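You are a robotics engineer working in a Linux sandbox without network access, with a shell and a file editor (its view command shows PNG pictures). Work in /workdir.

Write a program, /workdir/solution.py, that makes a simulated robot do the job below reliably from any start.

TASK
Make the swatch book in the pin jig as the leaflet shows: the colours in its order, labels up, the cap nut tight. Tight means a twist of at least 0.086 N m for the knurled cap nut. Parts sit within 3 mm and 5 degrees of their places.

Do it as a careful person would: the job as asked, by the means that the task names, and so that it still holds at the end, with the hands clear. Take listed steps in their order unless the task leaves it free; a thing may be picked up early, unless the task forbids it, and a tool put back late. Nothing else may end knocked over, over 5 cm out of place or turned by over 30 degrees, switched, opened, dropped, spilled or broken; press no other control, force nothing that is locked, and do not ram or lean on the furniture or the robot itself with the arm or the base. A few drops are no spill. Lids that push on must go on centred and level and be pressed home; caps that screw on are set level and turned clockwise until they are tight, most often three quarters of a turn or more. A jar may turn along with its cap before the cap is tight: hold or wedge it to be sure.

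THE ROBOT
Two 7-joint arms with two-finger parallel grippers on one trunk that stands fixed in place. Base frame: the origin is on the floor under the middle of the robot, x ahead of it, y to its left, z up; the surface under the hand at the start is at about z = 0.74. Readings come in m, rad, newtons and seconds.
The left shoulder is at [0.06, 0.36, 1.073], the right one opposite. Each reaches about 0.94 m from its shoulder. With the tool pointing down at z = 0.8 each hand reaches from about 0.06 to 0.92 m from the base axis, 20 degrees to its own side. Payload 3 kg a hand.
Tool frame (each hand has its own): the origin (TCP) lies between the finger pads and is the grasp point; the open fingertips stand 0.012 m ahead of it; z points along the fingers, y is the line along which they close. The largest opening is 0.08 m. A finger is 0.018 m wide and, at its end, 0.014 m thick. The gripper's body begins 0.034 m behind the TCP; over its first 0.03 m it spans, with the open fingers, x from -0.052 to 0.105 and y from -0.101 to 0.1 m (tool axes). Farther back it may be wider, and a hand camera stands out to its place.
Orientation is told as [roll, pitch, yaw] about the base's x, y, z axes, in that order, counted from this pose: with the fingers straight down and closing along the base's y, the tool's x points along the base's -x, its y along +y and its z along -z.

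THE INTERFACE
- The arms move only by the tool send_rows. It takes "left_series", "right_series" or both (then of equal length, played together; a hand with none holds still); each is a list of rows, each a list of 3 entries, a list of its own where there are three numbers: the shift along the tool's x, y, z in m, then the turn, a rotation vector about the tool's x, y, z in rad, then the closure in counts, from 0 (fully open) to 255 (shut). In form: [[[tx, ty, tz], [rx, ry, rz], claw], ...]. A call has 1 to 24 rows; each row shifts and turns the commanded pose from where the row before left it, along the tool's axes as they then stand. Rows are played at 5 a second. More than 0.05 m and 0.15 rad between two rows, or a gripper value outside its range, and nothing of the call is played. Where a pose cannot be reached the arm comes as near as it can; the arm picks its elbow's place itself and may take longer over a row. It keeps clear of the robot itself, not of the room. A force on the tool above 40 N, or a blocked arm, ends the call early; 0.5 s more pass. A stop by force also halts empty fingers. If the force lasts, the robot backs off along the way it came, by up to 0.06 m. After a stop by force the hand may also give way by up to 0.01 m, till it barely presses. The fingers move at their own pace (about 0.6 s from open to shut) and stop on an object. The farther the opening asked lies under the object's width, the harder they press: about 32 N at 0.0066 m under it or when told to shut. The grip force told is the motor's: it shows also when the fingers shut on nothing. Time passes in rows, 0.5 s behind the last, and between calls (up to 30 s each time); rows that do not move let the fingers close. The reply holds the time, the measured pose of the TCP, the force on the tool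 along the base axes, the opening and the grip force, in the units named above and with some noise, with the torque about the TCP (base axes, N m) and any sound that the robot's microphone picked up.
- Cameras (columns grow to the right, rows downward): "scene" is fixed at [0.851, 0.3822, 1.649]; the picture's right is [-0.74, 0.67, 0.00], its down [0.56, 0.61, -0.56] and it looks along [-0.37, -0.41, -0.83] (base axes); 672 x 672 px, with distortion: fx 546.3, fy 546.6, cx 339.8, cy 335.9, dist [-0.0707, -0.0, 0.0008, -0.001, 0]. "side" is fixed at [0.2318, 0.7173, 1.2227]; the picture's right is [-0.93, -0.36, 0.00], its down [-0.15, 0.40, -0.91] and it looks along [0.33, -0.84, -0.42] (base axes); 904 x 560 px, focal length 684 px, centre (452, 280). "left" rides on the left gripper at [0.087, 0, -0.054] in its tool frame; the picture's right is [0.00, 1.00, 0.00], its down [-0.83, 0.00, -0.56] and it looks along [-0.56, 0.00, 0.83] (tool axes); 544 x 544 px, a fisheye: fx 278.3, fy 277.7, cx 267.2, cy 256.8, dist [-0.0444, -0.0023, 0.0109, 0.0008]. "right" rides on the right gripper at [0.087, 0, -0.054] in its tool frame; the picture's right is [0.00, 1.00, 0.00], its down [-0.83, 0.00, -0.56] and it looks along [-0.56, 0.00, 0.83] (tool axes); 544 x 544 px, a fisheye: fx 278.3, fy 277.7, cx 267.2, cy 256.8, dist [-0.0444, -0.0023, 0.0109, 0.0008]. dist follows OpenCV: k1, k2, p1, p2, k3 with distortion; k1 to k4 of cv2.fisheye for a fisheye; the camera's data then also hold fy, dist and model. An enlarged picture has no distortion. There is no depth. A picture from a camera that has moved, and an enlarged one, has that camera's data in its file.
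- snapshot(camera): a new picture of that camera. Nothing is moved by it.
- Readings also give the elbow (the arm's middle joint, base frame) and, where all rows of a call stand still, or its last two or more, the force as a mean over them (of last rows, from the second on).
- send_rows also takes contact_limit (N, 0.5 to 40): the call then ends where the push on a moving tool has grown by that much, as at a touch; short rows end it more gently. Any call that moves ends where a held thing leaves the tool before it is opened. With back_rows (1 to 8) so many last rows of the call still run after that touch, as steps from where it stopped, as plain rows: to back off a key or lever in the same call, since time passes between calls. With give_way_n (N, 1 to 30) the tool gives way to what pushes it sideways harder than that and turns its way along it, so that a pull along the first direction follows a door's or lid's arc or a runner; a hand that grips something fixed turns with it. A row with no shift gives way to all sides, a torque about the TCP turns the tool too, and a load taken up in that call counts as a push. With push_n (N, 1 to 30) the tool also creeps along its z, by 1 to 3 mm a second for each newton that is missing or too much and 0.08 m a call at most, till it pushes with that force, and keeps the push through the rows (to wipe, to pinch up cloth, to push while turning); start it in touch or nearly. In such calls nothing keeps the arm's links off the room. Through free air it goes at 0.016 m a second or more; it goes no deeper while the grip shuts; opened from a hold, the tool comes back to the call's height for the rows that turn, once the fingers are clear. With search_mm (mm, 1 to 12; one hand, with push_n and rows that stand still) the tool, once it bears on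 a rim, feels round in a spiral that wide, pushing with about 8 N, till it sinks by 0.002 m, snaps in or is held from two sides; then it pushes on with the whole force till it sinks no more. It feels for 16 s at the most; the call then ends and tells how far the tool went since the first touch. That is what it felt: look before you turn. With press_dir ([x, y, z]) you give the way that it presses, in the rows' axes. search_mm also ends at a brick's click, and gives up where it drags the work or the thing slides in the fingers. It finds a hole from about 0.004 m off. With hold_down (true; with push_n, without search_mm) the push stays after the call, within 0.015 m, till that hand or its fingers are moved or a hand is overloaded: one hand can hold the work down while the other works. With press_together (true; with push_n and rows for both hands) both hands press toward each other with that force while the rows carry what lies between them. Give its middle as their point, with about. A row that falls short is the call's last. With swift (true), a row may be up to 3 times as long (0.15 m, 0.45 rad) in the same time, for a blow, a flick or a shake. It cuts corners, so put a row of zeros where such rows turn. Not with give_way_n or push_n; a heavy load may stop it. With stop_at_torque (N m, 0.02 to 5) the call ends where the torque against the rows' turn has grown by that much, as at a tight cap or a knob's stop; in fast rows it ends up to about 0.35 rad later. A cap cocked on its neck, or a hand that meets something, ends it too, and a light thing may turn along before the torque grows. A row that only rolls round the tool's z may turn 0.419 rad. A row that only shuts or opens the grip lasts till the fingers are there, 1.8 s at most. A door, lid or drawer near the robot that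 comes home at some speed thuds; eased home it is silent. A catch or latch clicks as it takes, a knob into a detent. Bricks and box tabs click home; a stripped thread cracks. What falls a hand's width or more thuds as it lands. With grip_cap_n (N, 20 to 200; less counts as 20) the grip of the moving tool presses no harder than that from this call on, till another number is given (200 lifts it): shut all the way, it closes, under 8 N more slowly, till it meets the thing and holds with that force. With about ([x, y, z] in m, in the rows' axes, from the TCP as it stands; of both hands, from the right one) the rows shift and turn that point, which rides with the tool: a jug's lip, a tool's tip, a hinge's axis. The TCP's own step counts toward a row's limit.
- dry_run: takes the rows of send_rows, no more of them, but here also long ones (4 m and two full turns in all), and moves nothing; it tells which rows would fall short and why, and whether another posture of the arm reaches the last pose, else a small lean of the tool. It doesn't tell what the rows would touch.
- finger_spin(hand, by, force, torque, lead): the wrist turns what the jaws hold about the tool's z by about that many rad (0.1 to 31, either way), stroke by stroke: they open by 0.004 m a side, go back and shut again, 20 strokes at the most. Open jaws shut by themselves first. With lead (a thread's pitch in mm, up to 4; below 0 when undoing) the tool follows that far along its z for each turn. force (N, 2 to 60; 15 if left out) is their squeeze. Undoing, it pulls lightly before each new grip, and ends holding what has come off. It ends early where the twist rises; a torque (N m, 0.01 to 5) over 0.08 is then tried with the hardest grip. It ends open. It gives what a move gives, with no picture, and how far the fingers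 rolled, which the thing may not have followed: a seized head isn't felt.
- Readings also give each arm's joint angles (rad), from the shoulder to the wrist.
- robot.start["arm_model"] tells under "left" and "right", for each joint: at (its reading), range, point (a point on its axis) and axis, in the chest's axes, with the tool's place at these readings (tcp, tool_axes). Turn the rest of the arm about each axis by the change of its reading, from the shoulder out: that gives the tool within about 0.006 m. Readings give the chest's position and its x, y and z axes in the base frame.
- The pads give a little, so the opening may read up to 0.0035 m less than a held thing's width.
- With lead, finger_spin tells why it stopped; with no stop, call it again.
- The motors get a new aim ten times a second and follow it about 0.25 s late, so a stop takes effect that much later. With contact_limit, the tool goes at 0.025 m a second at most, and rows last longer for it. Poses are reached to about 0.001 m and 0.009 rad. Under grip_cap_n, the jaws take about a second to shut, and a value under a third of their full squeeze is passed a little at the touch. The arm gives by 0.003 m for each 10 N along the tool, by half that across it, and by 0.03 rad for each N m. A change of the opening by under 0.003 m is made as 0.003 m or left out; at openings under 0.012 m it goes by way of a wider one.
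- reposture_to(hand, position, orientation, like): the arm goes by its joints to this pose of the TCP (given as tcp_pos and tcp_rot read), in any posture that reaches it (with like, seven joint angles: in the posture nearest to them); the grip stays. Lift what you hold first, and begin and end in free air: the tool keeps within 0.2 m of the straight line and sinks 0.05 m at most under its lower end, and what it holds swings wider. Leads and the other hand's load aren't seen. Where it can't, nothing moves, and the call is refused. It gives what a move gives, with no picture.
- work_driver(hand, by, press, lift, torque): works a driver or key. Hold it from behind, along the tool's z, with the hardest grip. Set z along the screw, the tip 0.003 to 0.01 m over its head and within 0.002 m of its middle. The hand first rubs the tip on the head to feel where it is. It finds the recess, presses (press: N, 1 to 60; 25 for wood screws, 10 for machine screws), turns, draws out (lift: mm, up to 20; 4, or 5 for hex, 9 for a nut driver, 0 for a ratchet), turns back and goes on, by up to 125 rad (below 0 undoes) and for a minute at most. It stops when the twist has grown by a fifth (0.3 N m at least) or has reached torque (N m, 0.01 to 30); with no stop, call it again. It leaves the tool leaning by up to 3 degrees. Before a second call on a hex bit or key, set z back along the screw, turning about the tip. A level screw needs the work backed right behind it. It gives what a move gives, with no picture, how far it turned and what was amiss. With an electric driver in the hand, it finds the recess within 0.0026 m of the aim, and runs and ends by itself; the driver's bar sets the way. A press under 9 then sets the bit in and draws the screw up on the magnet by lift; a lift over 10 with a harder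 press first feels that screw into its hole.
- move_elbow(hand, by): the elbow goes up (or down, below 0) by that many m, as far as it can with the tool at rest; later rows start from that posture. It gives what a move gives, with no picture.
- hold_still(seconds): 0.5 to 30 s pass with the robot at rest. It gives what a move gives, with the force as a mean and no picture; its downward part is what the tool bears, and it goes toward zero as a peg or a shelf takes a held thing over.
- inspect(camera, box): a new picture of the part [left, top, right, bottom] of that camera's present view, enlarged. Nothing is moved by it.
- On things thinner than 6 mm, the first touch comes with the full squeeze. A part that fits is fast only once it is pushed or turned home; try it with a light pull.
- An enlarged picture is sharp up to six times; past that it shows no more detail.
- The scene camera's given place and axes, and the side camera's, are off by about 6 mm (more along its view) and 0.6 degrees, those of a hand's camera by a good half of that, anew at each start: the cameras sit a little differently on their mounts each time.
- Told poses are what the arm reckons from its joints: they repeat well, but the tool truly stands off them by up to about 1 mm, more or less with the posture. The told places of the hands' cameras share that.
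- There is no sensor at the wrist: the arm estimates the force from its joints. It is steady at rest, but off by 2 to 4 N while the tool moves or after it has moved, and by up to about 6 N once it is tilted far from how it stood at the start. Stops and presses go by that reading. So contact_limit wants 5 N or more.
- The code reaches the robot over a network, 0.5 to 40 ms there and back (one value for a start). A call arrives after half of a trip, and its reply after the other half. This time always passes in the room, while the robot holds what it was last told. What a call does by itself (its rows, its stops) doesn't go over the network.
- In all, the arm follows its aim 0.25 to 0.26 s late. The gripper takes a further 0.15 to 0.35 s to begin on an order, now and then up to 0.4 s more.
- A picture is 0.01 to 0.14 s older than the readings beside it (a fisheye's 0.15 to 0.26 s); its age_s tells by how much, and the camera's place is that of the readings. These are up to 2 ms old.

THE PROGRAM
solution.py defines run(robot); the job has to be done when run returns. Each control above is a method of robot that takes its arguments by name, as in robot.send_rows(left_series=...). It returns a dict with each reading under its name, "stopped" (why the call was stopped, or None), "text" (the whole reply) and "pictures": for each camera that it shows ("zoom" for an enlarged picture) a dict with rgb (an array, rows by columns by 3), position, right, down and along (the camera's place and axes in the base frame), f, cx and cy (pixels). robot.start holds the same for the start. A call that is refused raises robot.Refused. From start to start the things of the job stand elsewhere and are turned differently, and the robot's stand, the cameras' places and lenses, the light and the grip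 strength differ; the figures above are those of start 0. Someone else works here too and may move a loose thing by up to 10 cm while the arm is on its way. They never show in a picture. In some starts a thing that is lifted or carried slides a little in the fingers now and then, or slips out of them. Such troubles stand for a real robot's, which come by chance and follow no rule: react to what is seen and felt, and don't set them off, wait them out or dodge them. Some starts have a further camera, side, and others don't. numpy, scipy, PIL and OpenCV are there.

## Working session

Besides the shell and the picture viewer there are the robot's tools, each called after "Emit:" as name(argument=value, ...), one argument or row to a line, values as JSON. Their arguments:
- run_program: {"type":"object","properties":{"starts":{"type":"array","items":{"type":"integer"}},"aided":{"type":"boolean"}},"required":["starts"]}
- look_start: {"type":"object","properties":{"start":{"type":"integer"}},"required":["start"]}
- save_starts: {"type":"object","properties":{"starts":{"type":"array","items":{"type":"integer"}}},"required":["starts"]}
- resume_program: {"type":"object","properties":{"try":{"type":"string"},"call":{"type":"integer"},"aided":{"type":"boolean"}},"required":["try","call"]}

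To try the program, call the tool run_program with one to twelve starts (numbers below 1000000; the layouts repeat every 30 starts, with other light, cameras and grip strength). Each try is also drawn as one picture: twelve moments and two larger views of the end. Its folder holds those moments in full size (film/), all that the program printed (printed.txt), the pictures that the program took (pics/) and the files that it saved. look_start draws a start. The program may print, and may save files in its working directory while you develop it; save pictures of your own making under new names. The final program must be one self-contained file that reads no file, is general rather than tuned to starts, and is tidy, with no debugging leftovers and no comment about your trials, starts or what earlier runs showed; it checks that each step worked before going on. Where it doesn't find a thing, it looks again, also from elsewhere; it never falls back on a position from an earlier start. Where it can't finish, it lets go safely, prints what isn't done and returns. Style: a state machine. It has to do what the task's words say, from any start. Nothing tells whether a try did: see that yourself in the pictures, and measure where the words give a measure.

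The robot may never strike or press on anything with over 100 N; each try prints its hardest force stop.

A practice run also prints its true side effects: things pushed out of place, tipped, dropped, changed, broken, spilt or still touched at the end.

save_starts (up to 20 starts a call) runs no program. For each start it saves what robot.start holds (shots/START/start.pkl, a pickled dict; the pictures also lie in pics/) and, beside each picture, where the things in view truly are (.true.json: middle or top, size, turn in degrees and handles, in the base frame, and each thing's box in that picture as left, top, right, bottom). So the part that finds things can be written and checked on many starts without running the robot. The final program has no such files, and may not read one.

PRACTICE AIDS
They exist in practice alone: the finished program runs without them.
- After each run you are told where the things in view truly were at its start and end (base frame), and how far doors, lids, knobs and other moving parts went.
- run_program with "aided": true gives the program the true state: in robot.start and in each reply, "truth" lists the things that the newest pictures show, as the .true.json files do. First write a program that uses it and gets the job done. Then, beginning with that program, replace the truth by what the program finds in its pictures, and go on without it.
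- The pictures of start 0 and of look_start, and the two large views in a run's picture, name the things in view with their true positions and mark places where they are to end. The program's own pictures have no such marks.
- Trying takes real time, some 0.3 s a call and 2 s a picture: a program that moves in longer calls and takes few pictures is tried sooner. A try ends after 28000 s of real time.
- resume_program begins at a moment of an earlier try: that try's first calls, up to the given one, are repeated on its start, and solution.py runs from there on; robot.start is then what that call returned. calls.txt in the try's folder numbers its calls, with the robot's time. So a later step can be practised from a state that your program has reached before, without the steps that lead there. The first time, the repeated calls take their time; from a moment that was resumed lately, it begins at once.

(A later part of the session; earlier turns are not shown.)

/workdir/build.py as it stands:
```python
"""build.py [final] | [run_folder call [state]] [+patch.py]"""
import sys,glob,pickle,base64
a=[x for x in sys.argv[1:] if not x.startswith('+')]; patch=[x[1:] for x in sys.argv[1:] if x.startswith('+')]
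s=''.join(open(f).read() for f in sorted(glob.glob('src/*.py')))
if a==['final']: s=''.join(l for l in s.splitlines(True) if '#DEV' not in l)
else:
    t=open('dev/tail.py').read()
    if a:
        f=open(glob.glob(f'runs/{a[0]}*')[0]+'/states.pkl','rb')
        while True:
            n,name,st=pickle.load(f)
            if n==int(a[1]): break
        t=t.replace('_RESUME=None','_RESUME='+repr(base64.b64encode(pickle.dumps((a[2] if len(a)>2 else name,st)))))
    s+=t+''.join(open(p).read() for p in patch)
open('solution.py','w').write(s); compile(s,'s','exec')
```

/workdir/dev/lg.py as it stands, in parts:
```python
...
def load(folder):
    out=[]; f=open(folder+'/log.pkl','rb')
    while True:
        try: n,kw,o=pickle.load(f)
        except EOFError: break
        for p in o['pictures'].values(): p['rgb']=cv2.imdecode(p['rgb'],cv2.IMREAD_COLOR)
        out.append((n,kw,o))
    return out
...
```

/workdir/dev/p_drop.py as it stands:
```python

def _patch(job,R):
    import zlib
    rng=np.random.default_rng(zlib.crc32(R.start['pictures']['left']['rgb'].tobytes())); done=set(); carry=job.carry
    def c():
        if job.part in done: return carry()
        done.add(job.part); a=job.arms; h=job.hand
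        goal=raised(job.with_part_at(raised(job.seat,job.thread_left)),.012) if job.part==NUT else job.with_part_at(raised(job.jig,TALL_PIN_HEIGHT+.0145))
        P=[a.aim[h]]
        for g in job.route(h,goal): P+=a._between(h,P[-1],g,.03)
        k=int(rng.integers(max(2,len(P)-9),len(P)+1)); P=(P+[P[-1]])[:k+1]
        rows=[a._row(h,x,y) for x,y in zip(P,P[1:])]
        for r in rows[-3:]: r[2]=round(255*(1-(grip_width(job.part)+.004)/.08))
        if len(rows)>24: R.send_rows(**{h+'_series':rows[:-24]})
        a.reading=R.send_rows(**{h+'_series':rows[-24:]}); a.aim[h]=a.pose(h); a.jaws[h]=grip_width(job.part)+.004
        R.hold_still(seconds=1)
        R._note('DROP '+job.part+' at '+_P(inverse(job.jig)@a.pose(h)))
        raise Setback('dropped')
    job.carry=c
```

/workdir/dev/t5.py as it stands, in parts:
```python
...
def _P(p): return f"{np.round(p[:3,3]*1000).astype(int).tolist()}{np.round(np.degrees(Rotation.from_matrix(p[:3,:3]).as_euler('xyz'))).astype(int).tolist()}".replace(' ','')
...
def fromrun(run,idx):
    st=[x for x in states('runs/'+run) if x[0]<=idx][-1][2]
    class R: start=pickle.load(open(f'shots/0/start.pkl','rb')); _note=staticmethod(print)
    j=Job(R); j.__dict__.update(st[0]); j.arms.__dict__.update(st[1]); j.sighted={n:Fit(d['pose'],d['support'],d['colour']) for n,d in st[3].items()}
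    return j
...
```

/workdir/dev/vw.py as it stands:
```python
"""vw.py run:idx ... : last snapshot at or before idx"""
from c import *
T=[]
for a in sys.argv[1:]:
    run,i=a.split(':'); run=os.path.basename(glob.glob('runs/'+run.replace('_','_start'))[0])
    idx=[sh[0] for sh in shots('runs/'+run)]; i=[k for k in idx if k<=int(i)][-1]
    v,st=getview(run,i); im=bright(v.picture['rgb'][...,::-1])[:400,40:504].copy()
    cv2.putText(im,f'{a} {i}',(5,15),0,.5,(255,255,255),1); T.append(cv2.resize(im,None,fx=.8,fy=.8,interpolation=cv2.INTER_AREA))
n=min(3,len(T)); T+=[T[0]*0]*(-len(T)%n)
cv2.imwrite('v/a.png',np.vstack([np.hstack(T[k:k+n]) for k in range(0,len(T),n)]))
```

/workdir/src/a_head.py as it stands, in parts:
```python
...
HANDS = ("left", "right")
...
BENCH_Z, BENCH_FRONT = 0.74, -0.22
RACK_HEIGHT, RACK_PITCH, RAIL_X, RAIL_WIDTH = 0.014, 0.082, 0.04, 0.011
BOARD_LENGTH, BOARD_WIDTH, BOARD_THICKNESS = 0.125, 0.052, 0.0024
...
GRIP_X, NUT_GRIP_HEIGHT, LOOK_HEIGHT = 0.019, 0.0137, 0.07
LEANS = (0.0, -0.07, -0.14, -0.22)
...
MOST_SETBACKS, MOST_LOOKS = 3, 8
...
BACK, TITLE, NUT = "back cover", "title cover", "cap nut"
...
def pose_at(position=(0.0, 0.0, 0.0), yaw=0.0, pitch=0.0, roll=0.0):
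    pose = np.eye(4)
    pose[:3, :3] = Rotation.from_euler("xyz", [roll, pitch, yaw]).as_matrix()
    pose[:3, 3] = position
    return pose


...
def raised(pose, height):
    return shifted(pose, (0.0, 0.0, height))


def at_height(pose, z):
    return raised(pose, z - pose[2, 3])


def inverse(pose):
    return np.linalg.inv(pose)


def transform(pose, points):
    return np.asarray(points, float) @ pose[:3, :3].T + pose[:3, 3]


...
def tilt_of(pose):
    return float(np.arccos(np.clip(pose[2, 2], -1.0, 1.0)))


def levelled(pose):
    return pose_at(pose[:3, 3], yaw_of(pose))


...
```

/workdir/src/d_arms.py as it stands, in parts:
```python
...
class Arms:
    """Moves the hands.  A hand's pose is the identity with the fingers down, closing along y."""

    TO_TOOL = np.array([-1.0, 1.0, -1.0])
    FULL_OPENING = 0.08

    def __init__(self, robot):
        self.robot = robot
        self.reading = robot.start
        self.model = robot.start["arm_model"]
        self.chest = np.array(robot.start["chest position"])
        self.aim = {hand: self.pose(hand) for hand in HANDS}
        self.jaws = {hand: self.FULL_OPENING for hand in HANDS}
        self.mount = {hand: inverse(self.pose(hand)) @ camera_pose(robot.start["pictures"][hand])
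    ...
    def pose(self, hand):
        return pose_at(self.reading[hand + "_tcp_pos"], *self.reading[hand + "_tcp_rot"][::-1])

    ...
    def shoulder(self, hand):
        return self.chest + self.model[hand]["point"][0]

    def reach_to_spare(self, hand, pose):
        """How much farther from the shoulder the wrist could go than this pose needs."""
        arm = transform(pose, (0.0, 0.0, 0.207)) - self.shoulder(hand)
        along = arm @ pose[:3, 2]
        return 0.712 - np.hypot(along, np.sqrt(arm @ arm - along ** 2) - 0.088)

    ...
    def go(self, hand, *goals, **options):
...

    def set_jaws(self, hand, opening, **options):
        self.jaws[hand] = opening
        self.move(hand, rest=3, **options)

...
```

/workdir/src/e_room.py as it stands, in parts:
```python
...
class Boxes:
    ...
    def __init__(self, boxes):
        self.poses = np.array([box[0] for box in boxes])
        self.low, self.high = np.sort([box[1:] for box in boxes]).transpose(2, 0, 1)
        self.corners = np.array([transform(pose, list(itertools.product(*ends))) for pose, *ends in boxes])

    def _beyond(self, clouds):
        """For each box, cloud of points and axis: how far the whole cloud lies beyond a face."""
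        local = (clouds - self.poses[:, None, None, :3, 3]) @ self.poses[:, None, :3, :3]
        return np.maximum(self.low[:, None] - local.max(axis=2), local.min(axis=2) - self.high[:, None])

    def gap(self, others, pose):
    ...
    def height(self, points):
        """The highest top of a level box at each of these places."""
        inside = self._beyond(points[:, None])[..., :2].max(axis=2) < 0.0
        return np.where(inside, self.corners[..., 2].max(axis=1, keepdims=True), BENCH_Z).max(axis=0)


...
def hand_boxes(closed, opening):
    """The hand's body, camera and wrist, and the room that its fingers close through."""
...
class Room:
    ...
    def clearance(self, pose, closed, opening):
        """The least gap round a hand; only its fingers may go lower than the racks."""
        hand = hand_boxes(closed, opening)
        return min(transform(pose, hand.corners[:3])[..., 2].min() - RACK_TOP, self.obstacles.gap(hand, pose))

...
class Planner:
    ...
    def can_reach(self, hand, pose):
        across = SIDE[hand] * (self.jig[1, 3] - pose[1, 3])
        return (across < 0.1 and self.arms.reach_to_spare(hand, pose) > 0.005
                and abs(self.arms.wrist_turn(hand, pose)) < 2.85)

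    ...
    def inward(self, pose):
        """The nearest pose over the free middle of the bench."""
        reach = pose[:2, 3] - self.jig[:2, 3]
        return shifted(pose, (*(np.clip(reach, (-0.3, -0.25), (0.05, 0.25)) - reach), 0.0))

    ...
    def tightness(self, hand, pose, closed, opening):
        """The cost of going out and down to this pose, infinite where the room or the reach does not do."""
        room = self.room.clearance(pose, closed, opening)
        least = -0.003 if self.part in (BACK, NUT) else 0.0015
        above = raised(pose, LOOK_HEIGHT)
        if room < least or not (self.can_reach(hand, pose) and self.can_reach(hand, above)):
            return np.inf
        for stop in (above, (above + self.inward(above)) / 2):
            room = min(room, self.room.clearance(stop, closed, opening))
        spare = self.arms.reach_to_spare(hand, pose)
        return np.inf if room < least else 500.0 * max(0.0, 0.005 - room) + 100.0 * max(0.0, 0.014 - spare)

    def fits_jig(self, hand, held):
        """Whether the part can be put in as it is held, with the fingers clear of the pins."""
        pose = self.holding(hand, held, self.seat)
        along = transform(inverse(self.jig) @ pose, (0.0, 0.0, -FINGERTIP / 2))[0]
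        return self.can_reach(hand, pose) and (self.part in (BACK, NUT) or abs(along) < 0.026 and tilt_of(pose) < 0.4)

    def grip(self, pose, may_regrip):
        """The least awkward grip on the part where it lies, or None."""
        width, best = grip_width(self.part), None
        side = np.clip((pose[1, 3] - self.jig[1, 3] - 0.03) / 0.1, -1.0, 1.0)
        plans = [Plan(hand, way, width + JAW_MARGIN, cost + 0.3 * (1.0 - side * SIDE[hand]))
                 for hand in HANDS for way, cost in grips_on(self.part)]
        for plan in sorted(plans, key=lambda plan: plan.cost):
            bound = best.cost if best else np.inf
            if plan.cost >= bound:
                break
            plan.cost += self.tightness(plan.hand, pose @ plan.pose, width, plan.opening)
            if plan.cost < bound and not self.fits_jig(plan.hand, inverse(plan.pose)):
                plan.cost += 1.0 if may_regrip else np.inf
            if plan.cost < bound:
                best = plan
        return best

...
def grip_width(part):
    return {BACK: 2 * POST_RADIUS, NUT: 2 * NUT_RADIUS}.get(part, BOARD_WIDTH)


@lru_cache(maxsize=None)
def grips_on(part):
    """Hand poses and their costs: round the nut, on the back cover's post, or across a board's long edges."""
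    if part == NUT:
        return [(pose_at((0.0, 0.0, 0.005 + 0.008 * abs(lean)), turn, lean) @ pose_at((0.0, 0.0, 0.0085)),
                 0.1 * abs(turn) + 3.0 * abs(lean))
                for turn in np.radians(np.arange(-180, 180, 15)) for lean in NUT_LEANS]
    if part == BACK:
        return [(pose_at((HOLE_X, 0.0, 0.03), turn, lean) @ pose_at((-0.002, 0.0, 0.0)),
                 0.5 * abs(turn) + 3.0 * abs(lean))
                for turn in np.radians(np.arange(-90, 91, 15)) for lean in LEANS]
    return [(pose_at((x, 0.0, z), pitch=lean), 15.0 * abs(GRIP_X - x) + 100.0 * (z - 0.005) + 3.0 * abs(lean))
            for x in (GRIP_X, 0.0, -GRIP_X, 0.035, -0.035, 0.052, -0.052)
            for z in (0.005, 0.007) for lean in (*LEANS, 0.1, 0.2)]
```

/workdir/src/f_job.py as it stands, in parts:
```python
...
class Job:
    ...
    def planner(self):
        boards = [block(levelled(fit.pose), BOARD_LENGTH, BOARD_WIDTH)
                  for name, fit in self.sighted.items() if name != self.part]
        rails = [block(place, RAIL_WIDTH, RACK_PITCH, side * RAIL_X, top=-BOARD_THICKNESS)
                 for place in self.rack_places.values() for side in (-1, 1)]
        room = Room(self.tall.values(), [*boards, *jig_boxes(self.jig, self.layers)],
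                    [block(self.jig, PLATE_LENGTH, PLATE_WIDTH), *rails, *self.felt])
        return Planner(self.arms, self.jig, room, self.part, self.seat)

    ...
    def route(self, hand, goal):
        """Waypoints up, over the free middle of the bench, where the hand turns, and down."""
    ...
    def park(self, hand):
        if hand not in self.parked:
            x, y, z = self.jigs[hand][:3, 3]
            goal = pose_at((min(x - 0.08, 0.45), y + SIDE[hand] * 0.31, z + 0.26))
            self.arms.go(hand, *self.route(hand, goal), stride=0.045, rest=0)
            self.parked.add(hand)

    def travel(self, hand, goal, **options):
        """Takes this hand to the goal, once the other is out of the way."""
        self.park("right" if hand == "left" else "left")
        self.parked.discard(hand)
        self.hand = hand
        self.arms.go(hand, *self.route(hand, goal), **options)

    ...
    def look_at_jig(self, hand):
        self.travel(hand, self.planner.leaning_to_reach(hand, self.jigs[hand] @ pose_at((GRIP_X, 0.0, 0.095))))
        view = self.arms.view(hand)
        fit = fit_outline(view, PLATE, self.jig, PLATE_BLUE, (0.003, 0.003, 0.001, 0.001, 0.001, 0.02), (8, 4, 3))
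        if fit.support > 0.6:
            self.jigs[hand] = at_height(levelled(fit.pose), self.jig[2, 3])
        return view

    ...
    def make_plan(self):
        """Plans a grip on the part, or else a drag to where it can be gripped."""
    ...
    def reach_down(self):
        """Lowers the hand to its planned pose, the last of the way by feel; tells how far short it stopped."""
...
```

```bash
cd /workdir && for d in runs/01[0-8]* runs/020*; do grep -B4 "left the tool" $d/trace.txt 2>/dev/null | grep -E "^[0-9]|==" | tail -4 | sed 's/ r=\[.*!!/ !!/; s/ r=\[.*//; s/  # == //' | cut -c1-130 | tr '\n' ' ' | sed "s|^.|$d &|"; echo; done | grep . | cut -c6-330; python dev/vw.py 020_59:276 020_59:297 020_59:358
```

```text
014_start5 226 send l {'grip_cap_n': 20} t=327.2 p=[481.2,209.0,762.3] 227 send l  t=328.4 p=[480.1,208.4,782.5] align ['orange'] 228 send l  t=330.1 p=[504.7,128.2,842.6] !! ['stopped in row 7 (left hand): the held thing left the tool; the commanded pose is n 
018_start46 259 send l  t=393.7 p=[643.5,199.7,782.6] carry ['white'] align ['white'] 260 send l  t=394.9 p=[625.4,164.2,822.1] !! ['stopped in row 4 (left hand): the held thing left the tool; the commanded pose is n 
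018_start51 109 send l  t=176.5 p=[715.3,143.8,781.4] carry ['purple'] align ['purple'] 110 send l  t=176.9 p=[715.2,143.7,784.1] !! ['stopped in row 1 (left hand): the held thing left the tool; the commanded pose is n 
018_start59 32 send r  t=57.0 p=[623.0,-279.1,808.7] carry ['back cover'] align ['back cover'] 33 send r  t=58.5 p=[659.3,-223.7,846.6] !! ['stopped in row 5 (right hand): the held thing left the tool; the commanded pose is n 
020_start59 267 send r  t=402.4 p=[760.2,-245.0,781.2] carry ['title cover'] align ['title cover'] 268 send r  t=404.6 p=[699.1,-126.7,821.4] !! ['stopped in row 9 (right hand): the held thing left the tool; the commanded pose is 
```

View /workdir/v/a.png

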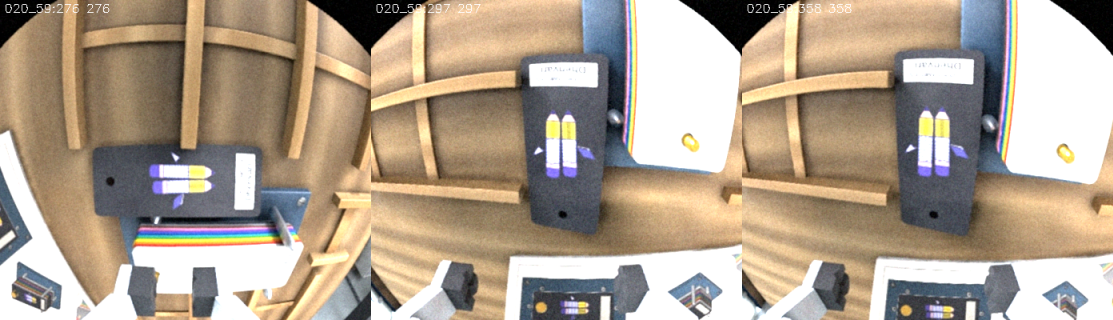

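```bash
cd /workdir && python - <<'E'
import sys; sys.path.insert(0,'dev'); from ed import sub
sub('e','''        self.poses = np.array([box[0] for box in boxes])
''','''        self.axes = np.hstack([pose[:3, :3] for pose, *_ in boxes])
        origins = np.array([pose[:3, 3] @ pose[:3, :3] for pose, *_ in boxes])
''')
sub('e','''self.low, self.high = np.sort([box[1:] for box in boxes]).transpose(2, 0, 1)''','''self.low, self.high = np.sort([box[1:] for box in boxes]).transpose(2, 0, 1) + origins''')
sub('e','''        """For each box, cloud of points and axis: how far the whole cloud lies beyond a face."""
        local = (clouds - self.poses[:, None, None, :3, 3]) @ self.poses[:, None, :3, :3]
        return np.maximum(self.low[:, None] - local.max(axis=2), local.min(axis=2) - self.high[:, None])
''','''        """For each cloud of points, box and axis: how far the whole cloud lies beyond a face."""
        local = (clouds.reshape(-1, 3) @ self.axes).reshape(*clouds.shape[:2], -1, 3)
        return np.maximum(self.low - local.max(axis=1), local.min(axis=1) - self.high)
''')
sub('e','''np.where(inside, self.corners[..., 2].max(axis=1, keepdims=True), BENCH_Z).max(axis=0)''','''np.where(inside, self.corners[..., 2].max(axis=1), BENCH_Z).max(axis=1)''')
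sub('e','''        room = self.room.clearance(pose, closed, opening)
        least = -0.003 if self.part in (BACK, NUT) else 0.0015
        above = raised(pose, LOOK_HEIGHT)
        if room < least or not (self.can_reach(hand, pose) and self.can_reach(hand, above)):
            return np.inf
        for stop in (above, (above + self.inward(above)) / 2):
            room = min(room, self.room.clearance(stop, closed, opening))
        spare = self.arms.reach_to_spare(hand, pose)
        return np.inf if room < least else 500.0 * max(0.0, 0.005 - room) + 100.0 * max(0.0, 0.014 - spare)
''','''        above, room = raised(pose, LOOK_HEIGHT), 0.005
        if not (self.can_reach(hand, pose) and self.can_reach(hand, above)):
            return np.inf
        for stop in (pose, above, (above + self.inward(above)) / 2):
            room = min(room, self.room.clearance(stop, closed, opening))
            if room < (-0.003 if self.part in (BACK, NUT) else 0.0015):
                return np.inf
        return 500.0 * (0.005 - room) + 100.0 * max(0.0, 0.014 - self.arms.reach_to_spare(hand, pose))
''')
sub('e','''        return self.can_reach(hand, pose) and (self.part in (BACK, NUT) or abs(along) < 0.026 and tilt_of(pose) < 0.4)
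''','''        between_pins = abs(along) < 0.026 and tilt_of(pose) < 0.4 and abs(pose[2, 1]) < 0.08
        return self.can_reach(hand, pose) and (between_pins or self.part in (BACK, NUT))
''')
sub('e','''for hand in HANDS for way, cost in grips_on(self.part)]''','''for hand in HANDS for way, cost in grips_on(self.part, round(pose[2, 1], 1))]''')
sub('e','''def grips_on(part):
    """Hand poses and their costs: round the nut, on the back cover's post, or across a board's long edges."""''','''def grips_on(part, side_slope):
    """Hand poses and their costs: round the nut, on the back cover's post, or across a board's long edges.

    On a board that slopes to one side, the hand may stand more upright than the board.
    """''')
sub('e','''    return [(pose_at((x, 0.0, z), pitch=lean), 15.0''','''    rolls = [-np.sign(side_slope) * roll for roll in (0.0, 0.1, 0.2, 0.3) if roll <= abs(side_slope)]
    return [(pose_at(roll=roll) @ pose_at((x, 0.0, z - abs(roll) * BOARD_WIDTH / 2), pitch=lean),
             15.0 * abs(GRIP_X - x) + 100.0 * (z - 0.005) + 3.0 * abs(lean) + 5.0 * abs(roll))
            for x in np.arange(-5, 6) * GRIP_X / 2 for z in (0.005, 0.007)
            for lean in (*LEANS, 0.1, 0.2) for roll in rolls]
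@@@''')
s=open('src/e_room.py').read(); open('src/e_room.py','w').write(s[:s.index('@@@')])
sub('a','RACK_HEIGHT, RACK_PITCH, RAIL_X, RAIL_WIDTH = 0.014, 0.082, 0.04, 0.011','RACK_HEIGHT, RAIL_X, RAIL_WIDTH, RAIL_PER_BOARD = 0.014, 0.04, 0.011, 0.07')
sub('f','RAIL_WIDTH, RACK_PITCH,','RAIL_WIDTH, RAIL_PER_BOARD,')
sub('d','''    def set_jaws(''','''    def raise_elbow(self, hand):
        """Brings the elbow back over the arm if it has swung out, where it could meet the room."""
        forward = transform(self.pose(hand), (0.0, 0.0, self.WRIST_HEIGHT)) - self.shoulder(hand)
        sideways = np.cross(forward, (0.0, 0.0, 1.0)) / np.linalg.norm(forward[:2])
        if abs((self.reading[hand + "_elbow"] - self.shoulder(hand)) @ sideways) > 0.05:
            with suppress(self.robot.Refused):
                self.reading = self.robot.move_elbow(hand=hand, by=0.3)
                self.aim[hand] = self.pose(hand)

    def set_jaws(''')
sub('d','transform(pose, (0.0, 0.0, 0.207))','transform(pose, (0.0, 0.0, self.WRIST_HEIGHT))')
sub('d','    FULL_OPENING = 0.08\n','    FULL_OPENING, WRIST_HEIGHT = 0.08, 0.207\n')
E
cat > dev/p_el.py <<'E'

def _patch(job,R):
    def s():
        a=job.arms; h='right'
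        def show(t): print(t,np.round(a.reading[h+'_joint angles'],2),a.reading[h+'_elbow'],a.reading[h+'_tcp_pos'],a.reading['t'],[l for l in a.reading['text'].split('\n') if not l.startswith(('t:','left_','right_','chest'))])
        show('0')
        for by in (.3,.05):
            try: a.reading=R.move_elbow(hand=h,by=by); show('up')
            except R.Refused as e: print(e)
        a.aim[h]=a.pose(h); job.park(h); show('park'); job.look_at_jig(h); show('jig')
        a.go(h,raised(a.aim[h],.1)); show('high')
        a.reading=R.reposture_to(hand=h,position=a.reading[h+'_tcp_pos'],orientation=a.reading[h+'_tcp_rot'],like=[.6,.2,0,2.3,0,.7,.6]); show('rep')
        a.aim[h]=a.pose(h); job.park(h); show('park'); job.look_at_jig(h); show('jig')
    job.search=s
E
grep -n -B1 "== search" runs/020_start37/trace.txt | head -3; python build.py 020_start37 302 search +dev/p_el.py; sed -n 300,304p runs/020_start37/calls.txt | cut -c1-100
```

```text
515-  # == next_part ['cap nut']
516:  # == search ['cap nut']
--
300 460.2 s send_rows
301 461.4 s send_rows
302 461.4 s snapshot
303 464.6 s send_rows
304 464.7 s snapshot
```

Emit:
resume_program(
  try="020_start37",
  call=302,
)

```text
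start 37: the program ran to its end; ended at 479 s after 10 calls; force stops 0; side effects: none; picture: runs/021_start37/film.png
truly, at the start (base frame, m): back cover middle [0.337, -0.34, 0.776], turned 170.0 degrees; sample board middle [0.368, 0.176, 0.755], turned -88.0 degrees; sample board middle [0.378, -0.361, 0.755], turned -96.0 degrees; sample board middle [0.533, -0.38, 0.755], turned -98.0 degrees; sample board middle [0.524, 0.18, 0.755], turned -87.0 degrees; sample board middle [0.398, -0.198, 0.755], turned -97.0 degrees; sample board middle [0.37, 0.094, 0.755], turned -89.0 degrees; sample board middle [0.543, -0.298, 0.755], turned -96.0 degrees; sample board middle [0.526, 0.098, 0.755], turned -89.0 degrees; sample board middle [0.366, 0.257, 0.755], turned -88.0 degrees; sample board middle [0.388, -0.28, 0.755], turned -96.0 degrees; sample board middle [0.522, 0.262, 0.755], turned -89.0 degrees; title cover middle [0.553, -0.217, 0.755], turned -97.0 degrees; knurled cap nut middle [0.649, -0.434, 0.746], turned 12.0 degrees; stitcher flywheel middle [0.44, -0.588, 1.195], turned to -0.0 degrees (shut 0.0, open 360.0); stitcher driver middle [0.334, -0.686, 1.034], slid to -0.0 (shut 0.0, open 0.028)
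truly, at the end (base frame, m): back cover middle [0.477, -0.07, 0.777], turned -89.0 degrees; sample board middle [0.478, -0.07, 0.762], turned -89.0 degrees; sample board middle [0.478, -0.07, 0.764], turned -90.0 degrees; sample board middle [0.478, -0.07, 0.766], turned -90.0 degrees; sample board middle [0.477, -0.07, 0.769], turned -90.0 degrees; sample board middle [0.478, -0.07, 0.771], turned -90.0 degrees; sample board middle [0.477, -0.07, 0.774], turned -90.0 degrees; sample board middle [0.477, -0.069, 0.776], turned -89.0 degrees; sample board middle [0.477, -0.07, 0.778], turned -89.0 degrees; sample board middle [0.478, -0.069, 0.781], turned -90.0 degrees; sample board middle [0.477, -0.069, 0.783], turned -90.0 degrees; sample board middle [0.477, -0.069, 0.786], turned -90.0 degrees; title cover middle [0.477, -0.07, 0.788], turned -90.0 degrees; knurled cap nut middle [0.649, -0.434, 0.746], turned 12.0 degrees; cover rest middle [0.333, -0.07, 0.747], turned -90.0 degrees; back board middle [0.407, 0.38, 0.829], turned -90.0 degrees
truly, parts that move: stitcher flywheel turns from 0 (shut) to 360 (open) degrees: -0 at the start, -0 to -0 on the way, -0 at the end; stitcher driver slides from 0 (shut) to 28 (open) mm: -0 at the start, -0 to -0 on the way, -0 at the end
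0 [-0.42  0.59  0.96  2.26 -0.8   0.69  1.13] [0.284, -0.386, 1.3088] [0.4964, -0.0714, 0.8413] 461.4 ['taken']
up [ 0.26  0.34  0.31  2.31 -0.21  0.52  0.73] [0.2281, -0.2899, 1.344] [0.4961, -0.0712, 0.8411] 463.1 ['right hand out of reach, approached as far as the arm can: row 1']
up [ 0.26  0.34  0.31  2.31 -0.21  0.52  0.73] [0.2281, -0.2899, 1.344] [0.4962, -0.0714, 0.8411] 463.9 ['right hand out of reach, approached as far as the arm can: row 1']
park [-0.06 -0.59  0.    2.8   0.    0.93 -0.07] [-0.0461, -0.3528, 1.3821] [0.3963, -0.3805, 1.009] 466.4 ["right joints allow a turn about the tool's z of: [2.967, -4.363]"]
jig [ 0.24  0.34  0.33  2.31 -0.22  0.51  0.74] [0.2271, -0.292, 1.3452] [0.4971, -0.0716, 0.8444] 469.9 ["right joints allow a turn about the tool's z of: [2.094, -4.887]"]
high [ 0.19  0.12  0.39  2.3  -0.07  0.74  0.64] [0.1638, -0.3078, 1.3781] [0.4966, -0.0713, 0.9434] 471.6 ["right joints allow a turn about the tool's z of: [1.396, -4.887]"]
rep [ 0.51  0.11  0.08  2.3  -0.01  0.74  0.6 ] [0.1579, -0.2981, 1.3778] [0.4967, -0.0711, 0.9434] 473.0 []
park [ 0.26 -0.61 -0.34  2.8  -0.24  0.94  0.12] [-0.0472, -0.4181, 1.376] [0.3975, -0.3812, 1.0086] 475.3 ["right joints allow a turn about the tool's z of: [2.967, -4.363]"]
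jig [ 0.61  0.32 -0.03  2.31  0.02  0.51  0.57] [0.2069, -0.259, 1.3461] [0.4973, -0.0717, 0.8429] 478.8 ["right joints allow a turn about the tool's z of: [2.094, -4.887]"]
```

```bash
cd /workdir && python - <<'E'
import sys; sys.path.insert(0,'dev'); from ed import sub
import pickle,numpy as np
Q=np.array([[pickle.load(open(f'shots/{i}/start.pkl','rb'))[h+'_joint angles'] for h in('left','right')] for i in range(30)]); print(Q.min(0),Q.max(0))
sub('d','''    def set_jaws(''','''    def is_wound_up(self, hand):
        """Whether the shoulder has turned so far round that the elbow can no longer stay up."""
        return abs(self.reading[hand + "_joint angles"][2]) > 1.4

    def unwind(self, hand):
        self.reading = self.robot.reposture_to(
            hand=hand, position=self.reading[hand + "_tcp_pos"], orientation=self.reading[hand + "_tcp_rot"],
            like=self.robot.start[hand + "_joint angles"])
        self.aim[hand] = self.pose(hand)

    def set_jaws(''')
sub('f','''            self.arms.go(hand, *self.route(hand, goal), stride=0.045, rest=0)
''','''            self.arms.raise_elbow(hand)
            self.arms.go(hand, *self.route(hand, goal), stride=0.045, rest=0)
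''')
sub('f','''        self.hand = hand
        self.arms.go(hand, *self.route''','''        self.hand = hand
        if self.held is None:
            self.arms.raise_elbow(hand)
        self.arms.go(hand, *self.route''')
sub('f','''        near = raised(goal, 0.05 if self.setbacks else 0.022)
''','''        arms.raise_elbow(hand)
        near = raised(goal, 0.05 if self.setbacks else 0.022)
''')
sub('f','''        self.origin, self.felt = None, []
''','''        self.origin, self.felt = None, []
        if self.arms.is_wound_up(self.hand):
            self.travel(self.hand, self.jig @ pose_at((-0.1, 0.0, 0.2)))
            self.arms.unwind(self.hand)
''')
sub('f','''        if self.reach_down() < (0.004 if self.part == NUT else 0.008):
            arms.set_jaws(hand, grip_width(self.part) - 0.006,''','''        if self.reach_down() < (0.004 if self.part == NUT else 0.008):
            arms.set_jaws(hand, grip_width(self.part) - 0.006,''')
sub('a','MOST_SETBACKS, MOST_LOOKS = 3, 8','MOST_SETBACKS, MOST_LOOKS = 5, 8')
E
cat > dev/t10.py <<'E'
from t5 import *
from t5 import _P
for a in sys.argv[1:]:
    run,i=a.split(':'); j=fromrun(run.replace('_','_start'),int(i)); t=time.time(); j.make_plan(); print(f'{time.time()-t:.1f}s')
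E
grep -n "== drag" -B1 runs/020_start59/trace.txt | head -0; python dev/t10.py 020_59:283 020_59:290 020_59:300; time python dev/t5.py | tr -s ' '
```

```text
[[-0.438 -0.436  0.03   1.415 -0.049  0.867  0.155]
 [-0.23  -0.675 -0.014  2.098 -0.009  0.846 -0.237]] [[0.613 0.478 1.112 2.382 0.445 1.25  0.719]
 [0.192 0.028 0.133 2.745 0.054 1.15  0.283]]
plan [33,-59,6][25,0,0] NONE
0.3s
plan [63,-61,-1][11,0,-2] NONE
2.7s
plan [75,-61,0][12,1,0] right [0,3,15][-1,12,90] 3.6 [-0.024  0.     0.   ]
1.9s
0 ora>3,-48o0c1.8 whi>2,-56o-0c2.0 1s
1 ora>-1,-24o0c1.2 0s
2 ora>2,-32o8c1.7 whi>1,-40o0c1.5 1s
3 ora>1,-40p17y-90o-13c3.8 whi>0,-40o0c1.5 1s
4 ora>-0,-24o0c1.2 whi>-1,-24o0c1.0 1s
5 ora>4,-24p0y-90o-15c1.2 whi>7,-48o0c1.9 1s
6 ora>-6,-64o-15c2.6 whi>-5,-48o0c1.7 1s
7 blu:rx-10p-13y0c1.1 ora>2,-56p-11y90o12c4.3 whi>1,-64o-15c2.6 2s
8 ora>3,-56o-8c2.2 whi>2,-64o-8c2.5 1s
9 ora>-1,-40o0c1.8 whi>-2,-40o0c1.5 cap:rx-0p-17y90c1.1 1s
10 ora>-2,-24o0c1.0 0s
11 0s
12 ora>2,-48p17y-90o-20c4.2 whi>0,-48o0c1.8 1s
13 ora>5,-40o0c1.5 whi>5,-56o-8c2.2 cap:rx-4p26y-165c1.8 2s
14 ora>-4,-64o-15c2.6 whi>-5,-56o-8c2.2 cap:rx0p17y-90c1.1 2s
15 ora>-5,-56o-15c2.5 whi>-6,-48o0c1.7 1s
16 yel:lx-19p-13y0c1.6 0s
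17 ora>-3,-40o0c1.5 whi>-3,-24o0c1.2 cap:rx-0p-17y-90c1.1 1s
18 ora>-8,-55o-8c2.2 whi>-5,-32o15c2.1 1s
19 ora>1,-64o-8c2.5 whi>-1,-64o-8c2.4 1s
20 ora>3,-40o0c1.5 whi>3,-48o0c1.8 1s
21 blu:rx-10p-8y0c1.0 ora>-10,-55o-15c2.3 whi>-5,-24o0c1.0 1s
22 tea:lx-10p-13y0c1.1 whi>5,-32o0c1.6 cap:rx-0p-6y-90c1.1 1s
23 ora>0,-40o0c1.7 whi>-1,-40o0c1.5 1s
24 ora>2,-48o0c1.8 whi>1,-48o0c2.0 1s
25 whi>2,-32o0c1.3 1s
26 cap:rx-0p-17y-90c1.1 0s
27 whi:lx19p0y0c1.1 1s
28 ora>2,-56p29y-90o-10c5.8 whi>0,-56o-8c2.2 5s
29 0s
real	0m56.357s
user	0m46.058s
sys	0m1.036s
```

```bash
cd /workdir && cat > dev/t11.py <<'E'
from t5 import *
from t5 import _P
def why(P,pose,cl,op):
    H=hand_boxes(cl,op); O=P.room.obstacles
    G=np.maximum(O._beyond(transform(pose,H.corners)).max(2),H._beyond(transform(inverse(pose),O.corners)).max(2).T)
    a,b=np.unravel_index(G.argmin(),G.shape); c=transform(inverse(P.jig),O.corners[b]); return f"hand{a} obs{np.int32(c.mean(0)[:2]*1000)} top{c[:,2].max()*1000:.0f} gap{G.min()*1000:.1f}"
if __name__=='__main__':
  j=fromrun('020_start59',300); P=j.planner; pose=j.sighted[j.part].pose; print(_P(pose),j.origin is None)
  for way,c in grips_on(j.part,round(pose[2,1],1)):
    e=Rotation.from_matrix(way[:3,:3]).as_euler('xyz')
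    if abs(e[1])<.01 and abs(e[0])>.15 and way[0,3]>0 and c>0: print(_P(way),P.can_reach('right',pose@way),why(P,pose@way,.052,.066))
E
python dev/t11.py
```

```text
[752,-182,748][12,1,0] False
[10,0,0][-11,0,0] True hand5 obs[0 0] top-5 gap-6.8
[10,0,2][-11,0,0] True hand5 obs[0 0] top-5 gap-4.8
[19,0,0][-11,0,0] True hand3 obs[ 103 -125] top1 gap-3.7
[19,0,2][-11,0,0] True hand3 obs[ 103 -125] top1 gap-3.8
[28,0,0][-11,0,0] True hand3 obs[ 103 -125] top1 gap-13.2
[28,0,2][-11,0,0] True hand3 obs[ 103 -125] top1 gap-12.0
[38,0,0][-11,0,0] True hand3 obs[ 103 -125] top1 gap-8.0
[38,0,2][-11,0,0] True hand3 obs[ 103 -125] top1 gap-8.0
[48,0,0][-11,0,0] True hand3 obs[-678  118] top-13 gap-0.4
[48,0,2][-11,0,0] True hand3 obs[ 103 -125] top1 gap1.5
```

```bash
cd /workdir && python - <<'E'
import sys; sys.path.insert(0,'dev'); from ed import sub
sub('e','''        """How a board comes to lie that is let down at this place."""
        level = at_height(levelled(pose), 0.0)
        heights = self.ground.height(transform(level, self.UNDERSIDE))
        places = np.c_[self.UNDERSIDE[:, :2], np.ones(len(heights))]
''','''        """How a board comes to lie that is let down from this pose."""
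        level, points = at_height(levelled(pose), 0.0), transform(pose, self.UNDERSIDE)
        heights = self.ground.height(points)
        heights[heights > points[:, 2] + 0.005] = BENCH_Z
        places = np.c_[transform(inverse(level), points)[:, :2], np.ones(len(points))]
''')
sub('e','''        points = transform(pose, self.UNDERSIDE)
        return np.max(self.ground.height(points) - points[:, 2]) > 0.002''','''        points = transform(pose, self.UNDERSIDE * (0.96, 0.9, 1.0))
        return np.max(self.ground.height(points) - points[:, 2]) > 0.002 + 0.005 * tilt_of(pose)''')
sub('e','raised(pose, -0.005), *ends','raised(pose, -0.006), *ends')
sub('e','np.arange(-5, 6)','np.arange(-6, 7)')
sub('e','if tilt_of(pose) > 0.4 and step','if tilt_of(pose) > 0.6 and step')
E
python dev/t10.py 020_59:283 020_59:290 020_59:300; python build.py +dev/p_drop.py
```

```text
plan [33,-59,5][23,-1,0] right [0,3,17][1,11,90] 9.7 [-0.096  0.001 -0.   ]
4.2s
plan [63,-61,-1][11,0,-2] NONE
2.2s
plan [75,-61,-1][12,0,0] right [48,0,2][-11,0,0] 4.2 None
0.1s
```

Emit:
run_program(
  starts=[60,67,68,72],
  aided=true,
)

```text
start 60: the program ran to its end; ended at 259 s after 112 calls; force stops 0; side effects: none; picture: runs/022_start60/film.png
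truly, at the start (base frame, m): back cover middle [0.51, -0.211, 0.775], turned 39.0 degrees; sample board middle [0.514, 0.159, 0.755], turned -87.0 degrees; sample board middle [0.54, -0.417, 0.755], turned -87.0 degrees; sample board middle [0.696, -0.409, 0.755], turned -89.0 degrees; sample board middle [0.67, 0.167, 0.755], turned -86.0 degrees; sample board middle [0.532, -0.253, 0.755], turned -88.0 degrees; sample board middle [0.518, 0.077, 0.755], turned -88.0 degrees; sample board middle [0.692, -0.328, 0.755], turned -86.0 degrees; sample board middle [0.674, 0.085, 0.755], turned -88.0 degrees; sample board middle [0.51, 0.241, 0.755], turned -87.0 degrees; sample board middle [0.536, -0.335, 0.755], turned -87.0 degrees; sample board middle [0.665, 0.249, 0.755], turned -88.0 degrees; title cover middle [0.688, -0.246, 0.755], turned -87.0 degrees; knurled cap nut middle [0.44, -0.324, 0.746], turned 71.0 degrees; stitcher flywheel middle [0.59, -0.588, 1.195], turned to -0.0 degrees (shut 0.0, open 360.0); stitcher driver middle [0.484, -0.686, 1.034], slid to -0.0 (shut 0.0, open 0.028)
truly, at the end (base frame, m): back cover middle [0.627, -0.07, 0.778], turned -90.0 degrees; sample board middle [0.606, -0.009, 0.747], turned -96.0 degrees; sample board middle [0.54, -0.417, 0.755], turned -87.0 degrees; sample board middle [0.696, -0.409, 0.755], turned -89.0 degrees; sample board middle [0.67, 0.167, 0.755], turned -86.0 degrees; sample board middle [0.532, -0.253, 0.755], turned -87.0 degrees; sample board middle [0.518, 0.077, 0.755], turned -88.0 degrees; sample board middle [0.692, -0.328, 0.755], turned -86.0 degrees; sample board middle [0.674, 0.085, 0.755], turned -88.0 degrees; sample board middle [0.51, 0.241, 0.755], turned -87.0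 degrees; sample board middle [0.536, -0.335, 0.755], turned -87.0 degrees; sample board middle [0.665, 0.249, 0.755], turned -88.0 degrees; title cover middle [0.688, -0.246, 0.755], turned -87.0 degrees; knurled cap nut middle [0.44, -0.324, 0.746], turned 71.0 degrees; punched section middle [0.495, 0.38, 0.829], turned -90.0 degrees; back board middle [0.557, 0.38, 0.829], turned -90.0 degrees
truly, parts that move: stitcher flywheel turns from 0 (shut) to 360 (open) degrees: -0 at the start, -0 to -0 on the way, -0 at the end; stitcher driver slides from 0 (shut) to 28 (open) mm: -0 at the start, -0 to -0 on the way, -0 at the end
back cover: dropped
grey: dropped
grey: there is no room to grip it
grey: there is no room to grip it
grey: there is no room to grip it
grey: there is no room to grip it
grey: there is no room to grip it
Not done: grey, brown, pink, purple, blue, teal, green, yellow, orange, red, white, title cover, cap nut

start 67: the program ran to its end; ended at 1471 s after 744 calls; force stops 0; side effects: none; picture: runs/022_start67/film.png
truly, at the start (base frame, m): back cover middle [0.337, -0.34, 0.776], turned 170.0 degrees; sample board middle [0.368, 0.175, 0.755], turned -88.0 degrees; sample board middle [0.378, -0.361, 0.755], turned -96.0 degrees; sample board middle [0.533, -0.38, 0.755], turned -98.0 degrees; sample board middle [0.524, 0.18, 0.755], turned -87.0 degrees; sample board middle [0.398, -0.199, 0.755], turned -97.0 degrees; sample board middle [0.37, 0.093, 0.755], turned -89.0 degrees; sample board middle [0.543, -0.298, 0.755], turned -96.0 degrees; sample board middle [0.526, 0.098, 0.755], turned -89.0 degrees; sample board middle [0.366, 0.257, 0.755], turned -88.0 degrees; sample board middle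 [0.388, -0.28, 0.755], turned -96.0 degrees; sample board middle [0.522, 0.262, 0.755], turned -89.0 degrees; title cover middle [0.553, -0.217, 0.755], turned -97.0 degrees; knurled cap nut middle [0.649, -0.434, 0.746], turned 12.0 degrees; stitcher flywheel middle [0.44, -0.588, 1.195], turned to -0.0 degrees (shut 0.0, open 360.0); punched section middle [0.531, 0.38, 0.829], turned -90.0 degrees
truly, at the end (base frame, m): back cover middle [0.477, -0.07, 0.777], turned -90.0 degrees; sample board middle [0.478, -0.07, 0.762], turned -90.0 degrees; sample board middle [0.478, -0.07, 0.764], turned -90.0 degrees; sample board middle [0.478, -0.07, 0.766], turned -89.0 degrees; sample board middle [0.478, -0.07, 0.769], turned -89.0 degrees; sample board middle [0.478, -0.07, 0.771], turned -90.0 degrees; sample board middle [0.478, -0.07, 0.774], turned -90.0 degrees; sample board middle [0.477, -0.07, 0.776], turned 90.0 degrees; sample board middle [0.478, -0.07, 0.779], turned -90.0 degrees; sample board middle [0.477, -0.07, 0.781], turned -90.0 degrees; sample board middle [0.478, -0.07, 0.783], turned -89.0 degrees; sample board middle [0.568, 0.008, 0.748], turned -89.0 degrees; title cover middle [0.557, -0.223, 0.755], turned -98.0 degrees; knurled cap nut middle [0.649, -0.434, 0.746], turned 12.0 degrees; back board middle [0.407, 0.38, 0.829], turned -90.0 degrees; punched section middle [0.345, 0.38, 0.829], turned -90.0 degrees
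truly, parts that move: stitcher flywheel turns from 0 (shut) to 360 (open) degrees: -0 at the start, -0 to -0 on the way, -0 at the end
back cover: dropped
grey: dropped
grey: the fingers did not get hold of it
brown: dropped
pink: dropped
purple: dropped
purple: it slipped out of the fingers
purple: it slipped out of the fingers
purple: it slipped out of the fingers
blue: dropped
teal: dropped
green: dropped
green: it could not be brought within a grip
yellow: dropped
orange: dropped
red: dropped
red: it caught on the post or a pin
white: dropped
white: the fingers did not get hold of it
white: the fingers did not get hold of it
white: the fingers did not get hold of it
white: there is no room to grip it
white: there is no room to grip it
Not done: white, title cover, cap nut

start 68: the program ran to its end; ended at 937 s after 412 calls; force stops 0; side effects: none; picture: runs/022_start68/film.png
truly, at the start (base frame, m): back cover middle [0.514, 0.214, 0.776], turned -94.0 degrees; sample board middle [0.449, 0.169, 0.755], turned -87.0 degrees; sample board middle [0.451, -0.356, 0.755], turned -93.0 degrees; sample board middle [0.607, -0.367, 0.755], turned -95.0 degrees; sample board middle [0.605, 0.177, 0.755], turned -86.0 degrees; sample board middle [0.463, -0.192, 0.755], turned -94.0 degrees; sample board middle [0.453, 0.087, 0.755], turned -88.0 degrees; sample board middle [0.613, -0.286, 0.755], turned -93.0 degrees; sample board middle [0.609, 0.095, 0.755], turned -88.0 degrees; sample board middle [0.445, 0.251, 0.755], turned -87.0 degrees; sample board middle [0.457, -0.274, 0.755], turned -94.0 degrees; sample board middle [0.6, 0.259, 0.755], turned -88.0 degrees; title cover middle [0.619, -0.204, 0.755], turned -94.0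 degrees; knurled cap nut middle [0.458, -0.449, 0.746], turned 109.0 degrees; punched section middle [0.569, 0.38, 0.829], turned -90.0 degrees; punched section middle [0.631, 0.38, 0.829], turned -90.0 degrees
truly, at the end (base frame, m): back cover middle [0.578, -0.07, 0.778], turned -89.0 degrees; sample board middle [0.579, -0.07, 0.762], turned -90.0 degrees; sample board middle [0.578, -0.07, 0.764], turned -90.0 degrees; sample board middle [0.58, -0.117, 0.765], turned -92.0 degrees; sample board middle [0.605, 0.177, 0.755], turned -86.0 degrees; sample board middle [0.432, -0.228, 0.754], turned -93.0 degrees; sample board middle [0.454, 0.087, 0.755], turned -88.0 degrees; sample board middle [0.612, -0.286, 0.755], turned -93.0 degrees; sample board middle [0.609, 0.095, 0.755], turned -88.0 degrees; sample board middle [0.445, 0.251, 0.755], turned -86.0 degrees; sample board middle [0.455, -0.281, 0.755], turned -93.0 degrees; sample board middle [0.601, 0.259, 0.755], turned -88.0 degrees; title cover middle [0.618, -0.216, 0.755], turned -79.0 degrees; knurled cap nut middle [0.458, -0.449, 0.746], turned 109.0 degrees; punched section middle [0.445, 0.38, 0.829], turned -90.0 degrees; back board middle [0.507, 0.38, 0.829], turned -90.0 degrees
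back cover: dropped
grey: dropped
brown: dropped
pink: dropped
pink: it could not be brought within a grip
pink: it could not be brought within a grip
pink: it could not be brought within a grip
pink: there is no room to grip it
pink: it could not be brought within a grip
Not done: pink, purple, blue, teal, green, yellow, orange, red, white, title cover, cap nut

start 72: the program ran to its end; ended at 265 s after 154 calls; force stops 0; side effects: none; picture: runs/022_start72/film.png
truly, at the start (base frame, m): back cover middle [0.418, 0.112, 0.776], turned -1.0 degrees; sample board middle [0.402, 0.111, 0.755], turned -89.0 degrees; sample board middle [0.404, -0.419, 0.755], turned -89.0 degrees; sample board middle [0.56, -0.418, 0.755], turned -91.0 degrees; sample board middle [0.558, 0.115, 0.755], turned -88.0 degrees; sample board middle [0.403, -0.255, 0.755], turned -90.0 degrees; sample board middle [0.404, 0.029, 0.755], turned -89.0 degrees; sample board middle [0.559, -0.336, 0.755], turned -88.0 degrees; sample board middle [0.56, 0.033, 0.755], turned -90.0 degrees; sample board middle [0.4, 0.193, 0.755], turned -88.0 degrees; sample board middle [0.403, -0.337, 0.755], turned -89.0 degrees; sample board middle [0.556, 0.197, 0.755], turned -90.0 degrees; title cover middle [0.559, -0.254, 0.755], turned -90.0 degrees; knurled cap nut middle [0.639, -0.476, 0.746], turned 46.0 degrees; punched section middle [0.581, 0.33, 0.829], turned -90.0 degrees; punched section middle [0.519, 0.33, 0.829], turned -90.0 degrees
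truly, at the end (base frame, m): back cover middle [0.528, -0.121, 0.778], turned -90.0 degrees; sample board middle [0.528, -0.121, 0.762], turned -90.0 degrees; sample board middle [0.431, -0.199, 0.741], turned -86.0 degrees; sample board middle [0.548, -0.418, 0.755], turned -87.0 degrees; sample board middle [0.558, 0.115, 0.755], turned -88.0 degrees; sample board middle [0.379, -0.267, 0.755], turned -86.0 degrees; sample board middle [0.404, 0.029, 0.755], turned -90.0 degrees; sample board middle [0.541, -0.337, 0.755], turned -85.0 degrees; sample board middle [0.56, 0.033, 0.755], turned -89.0 degrees; sample board middle [0.401, 0.193, 0.755], turned -88.0 degrees; sample board middle [0.386, -0.348, 0.755], turned -85.0 degrees; sample board middle [0.556, 0.197, 0.755], turned -90.0 degrees; title cover middle [0.535, -0.256, 0.755], turned -86.0 degrees; knurled cap nut middle [0.639, -0.476, 0.746], turned 46.0 degrees; back board middle [0.457, 0.33, 0.829], turned -90.0 degrees; punched section middle [0.395, 0.33, 0.829], turned -90.0 degrees
back cover: dropped
grey: dropped
brown: dropped
brown: there is no room to grip it
brown: there is no room to grip it
brown: there is no room to grip it
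brown: there is no room to grip it
brown: there is no room to grip it
Not done: brown, pink, purple, blue, teal, green, yellow, orange, red, white, title cover, cap nut
```

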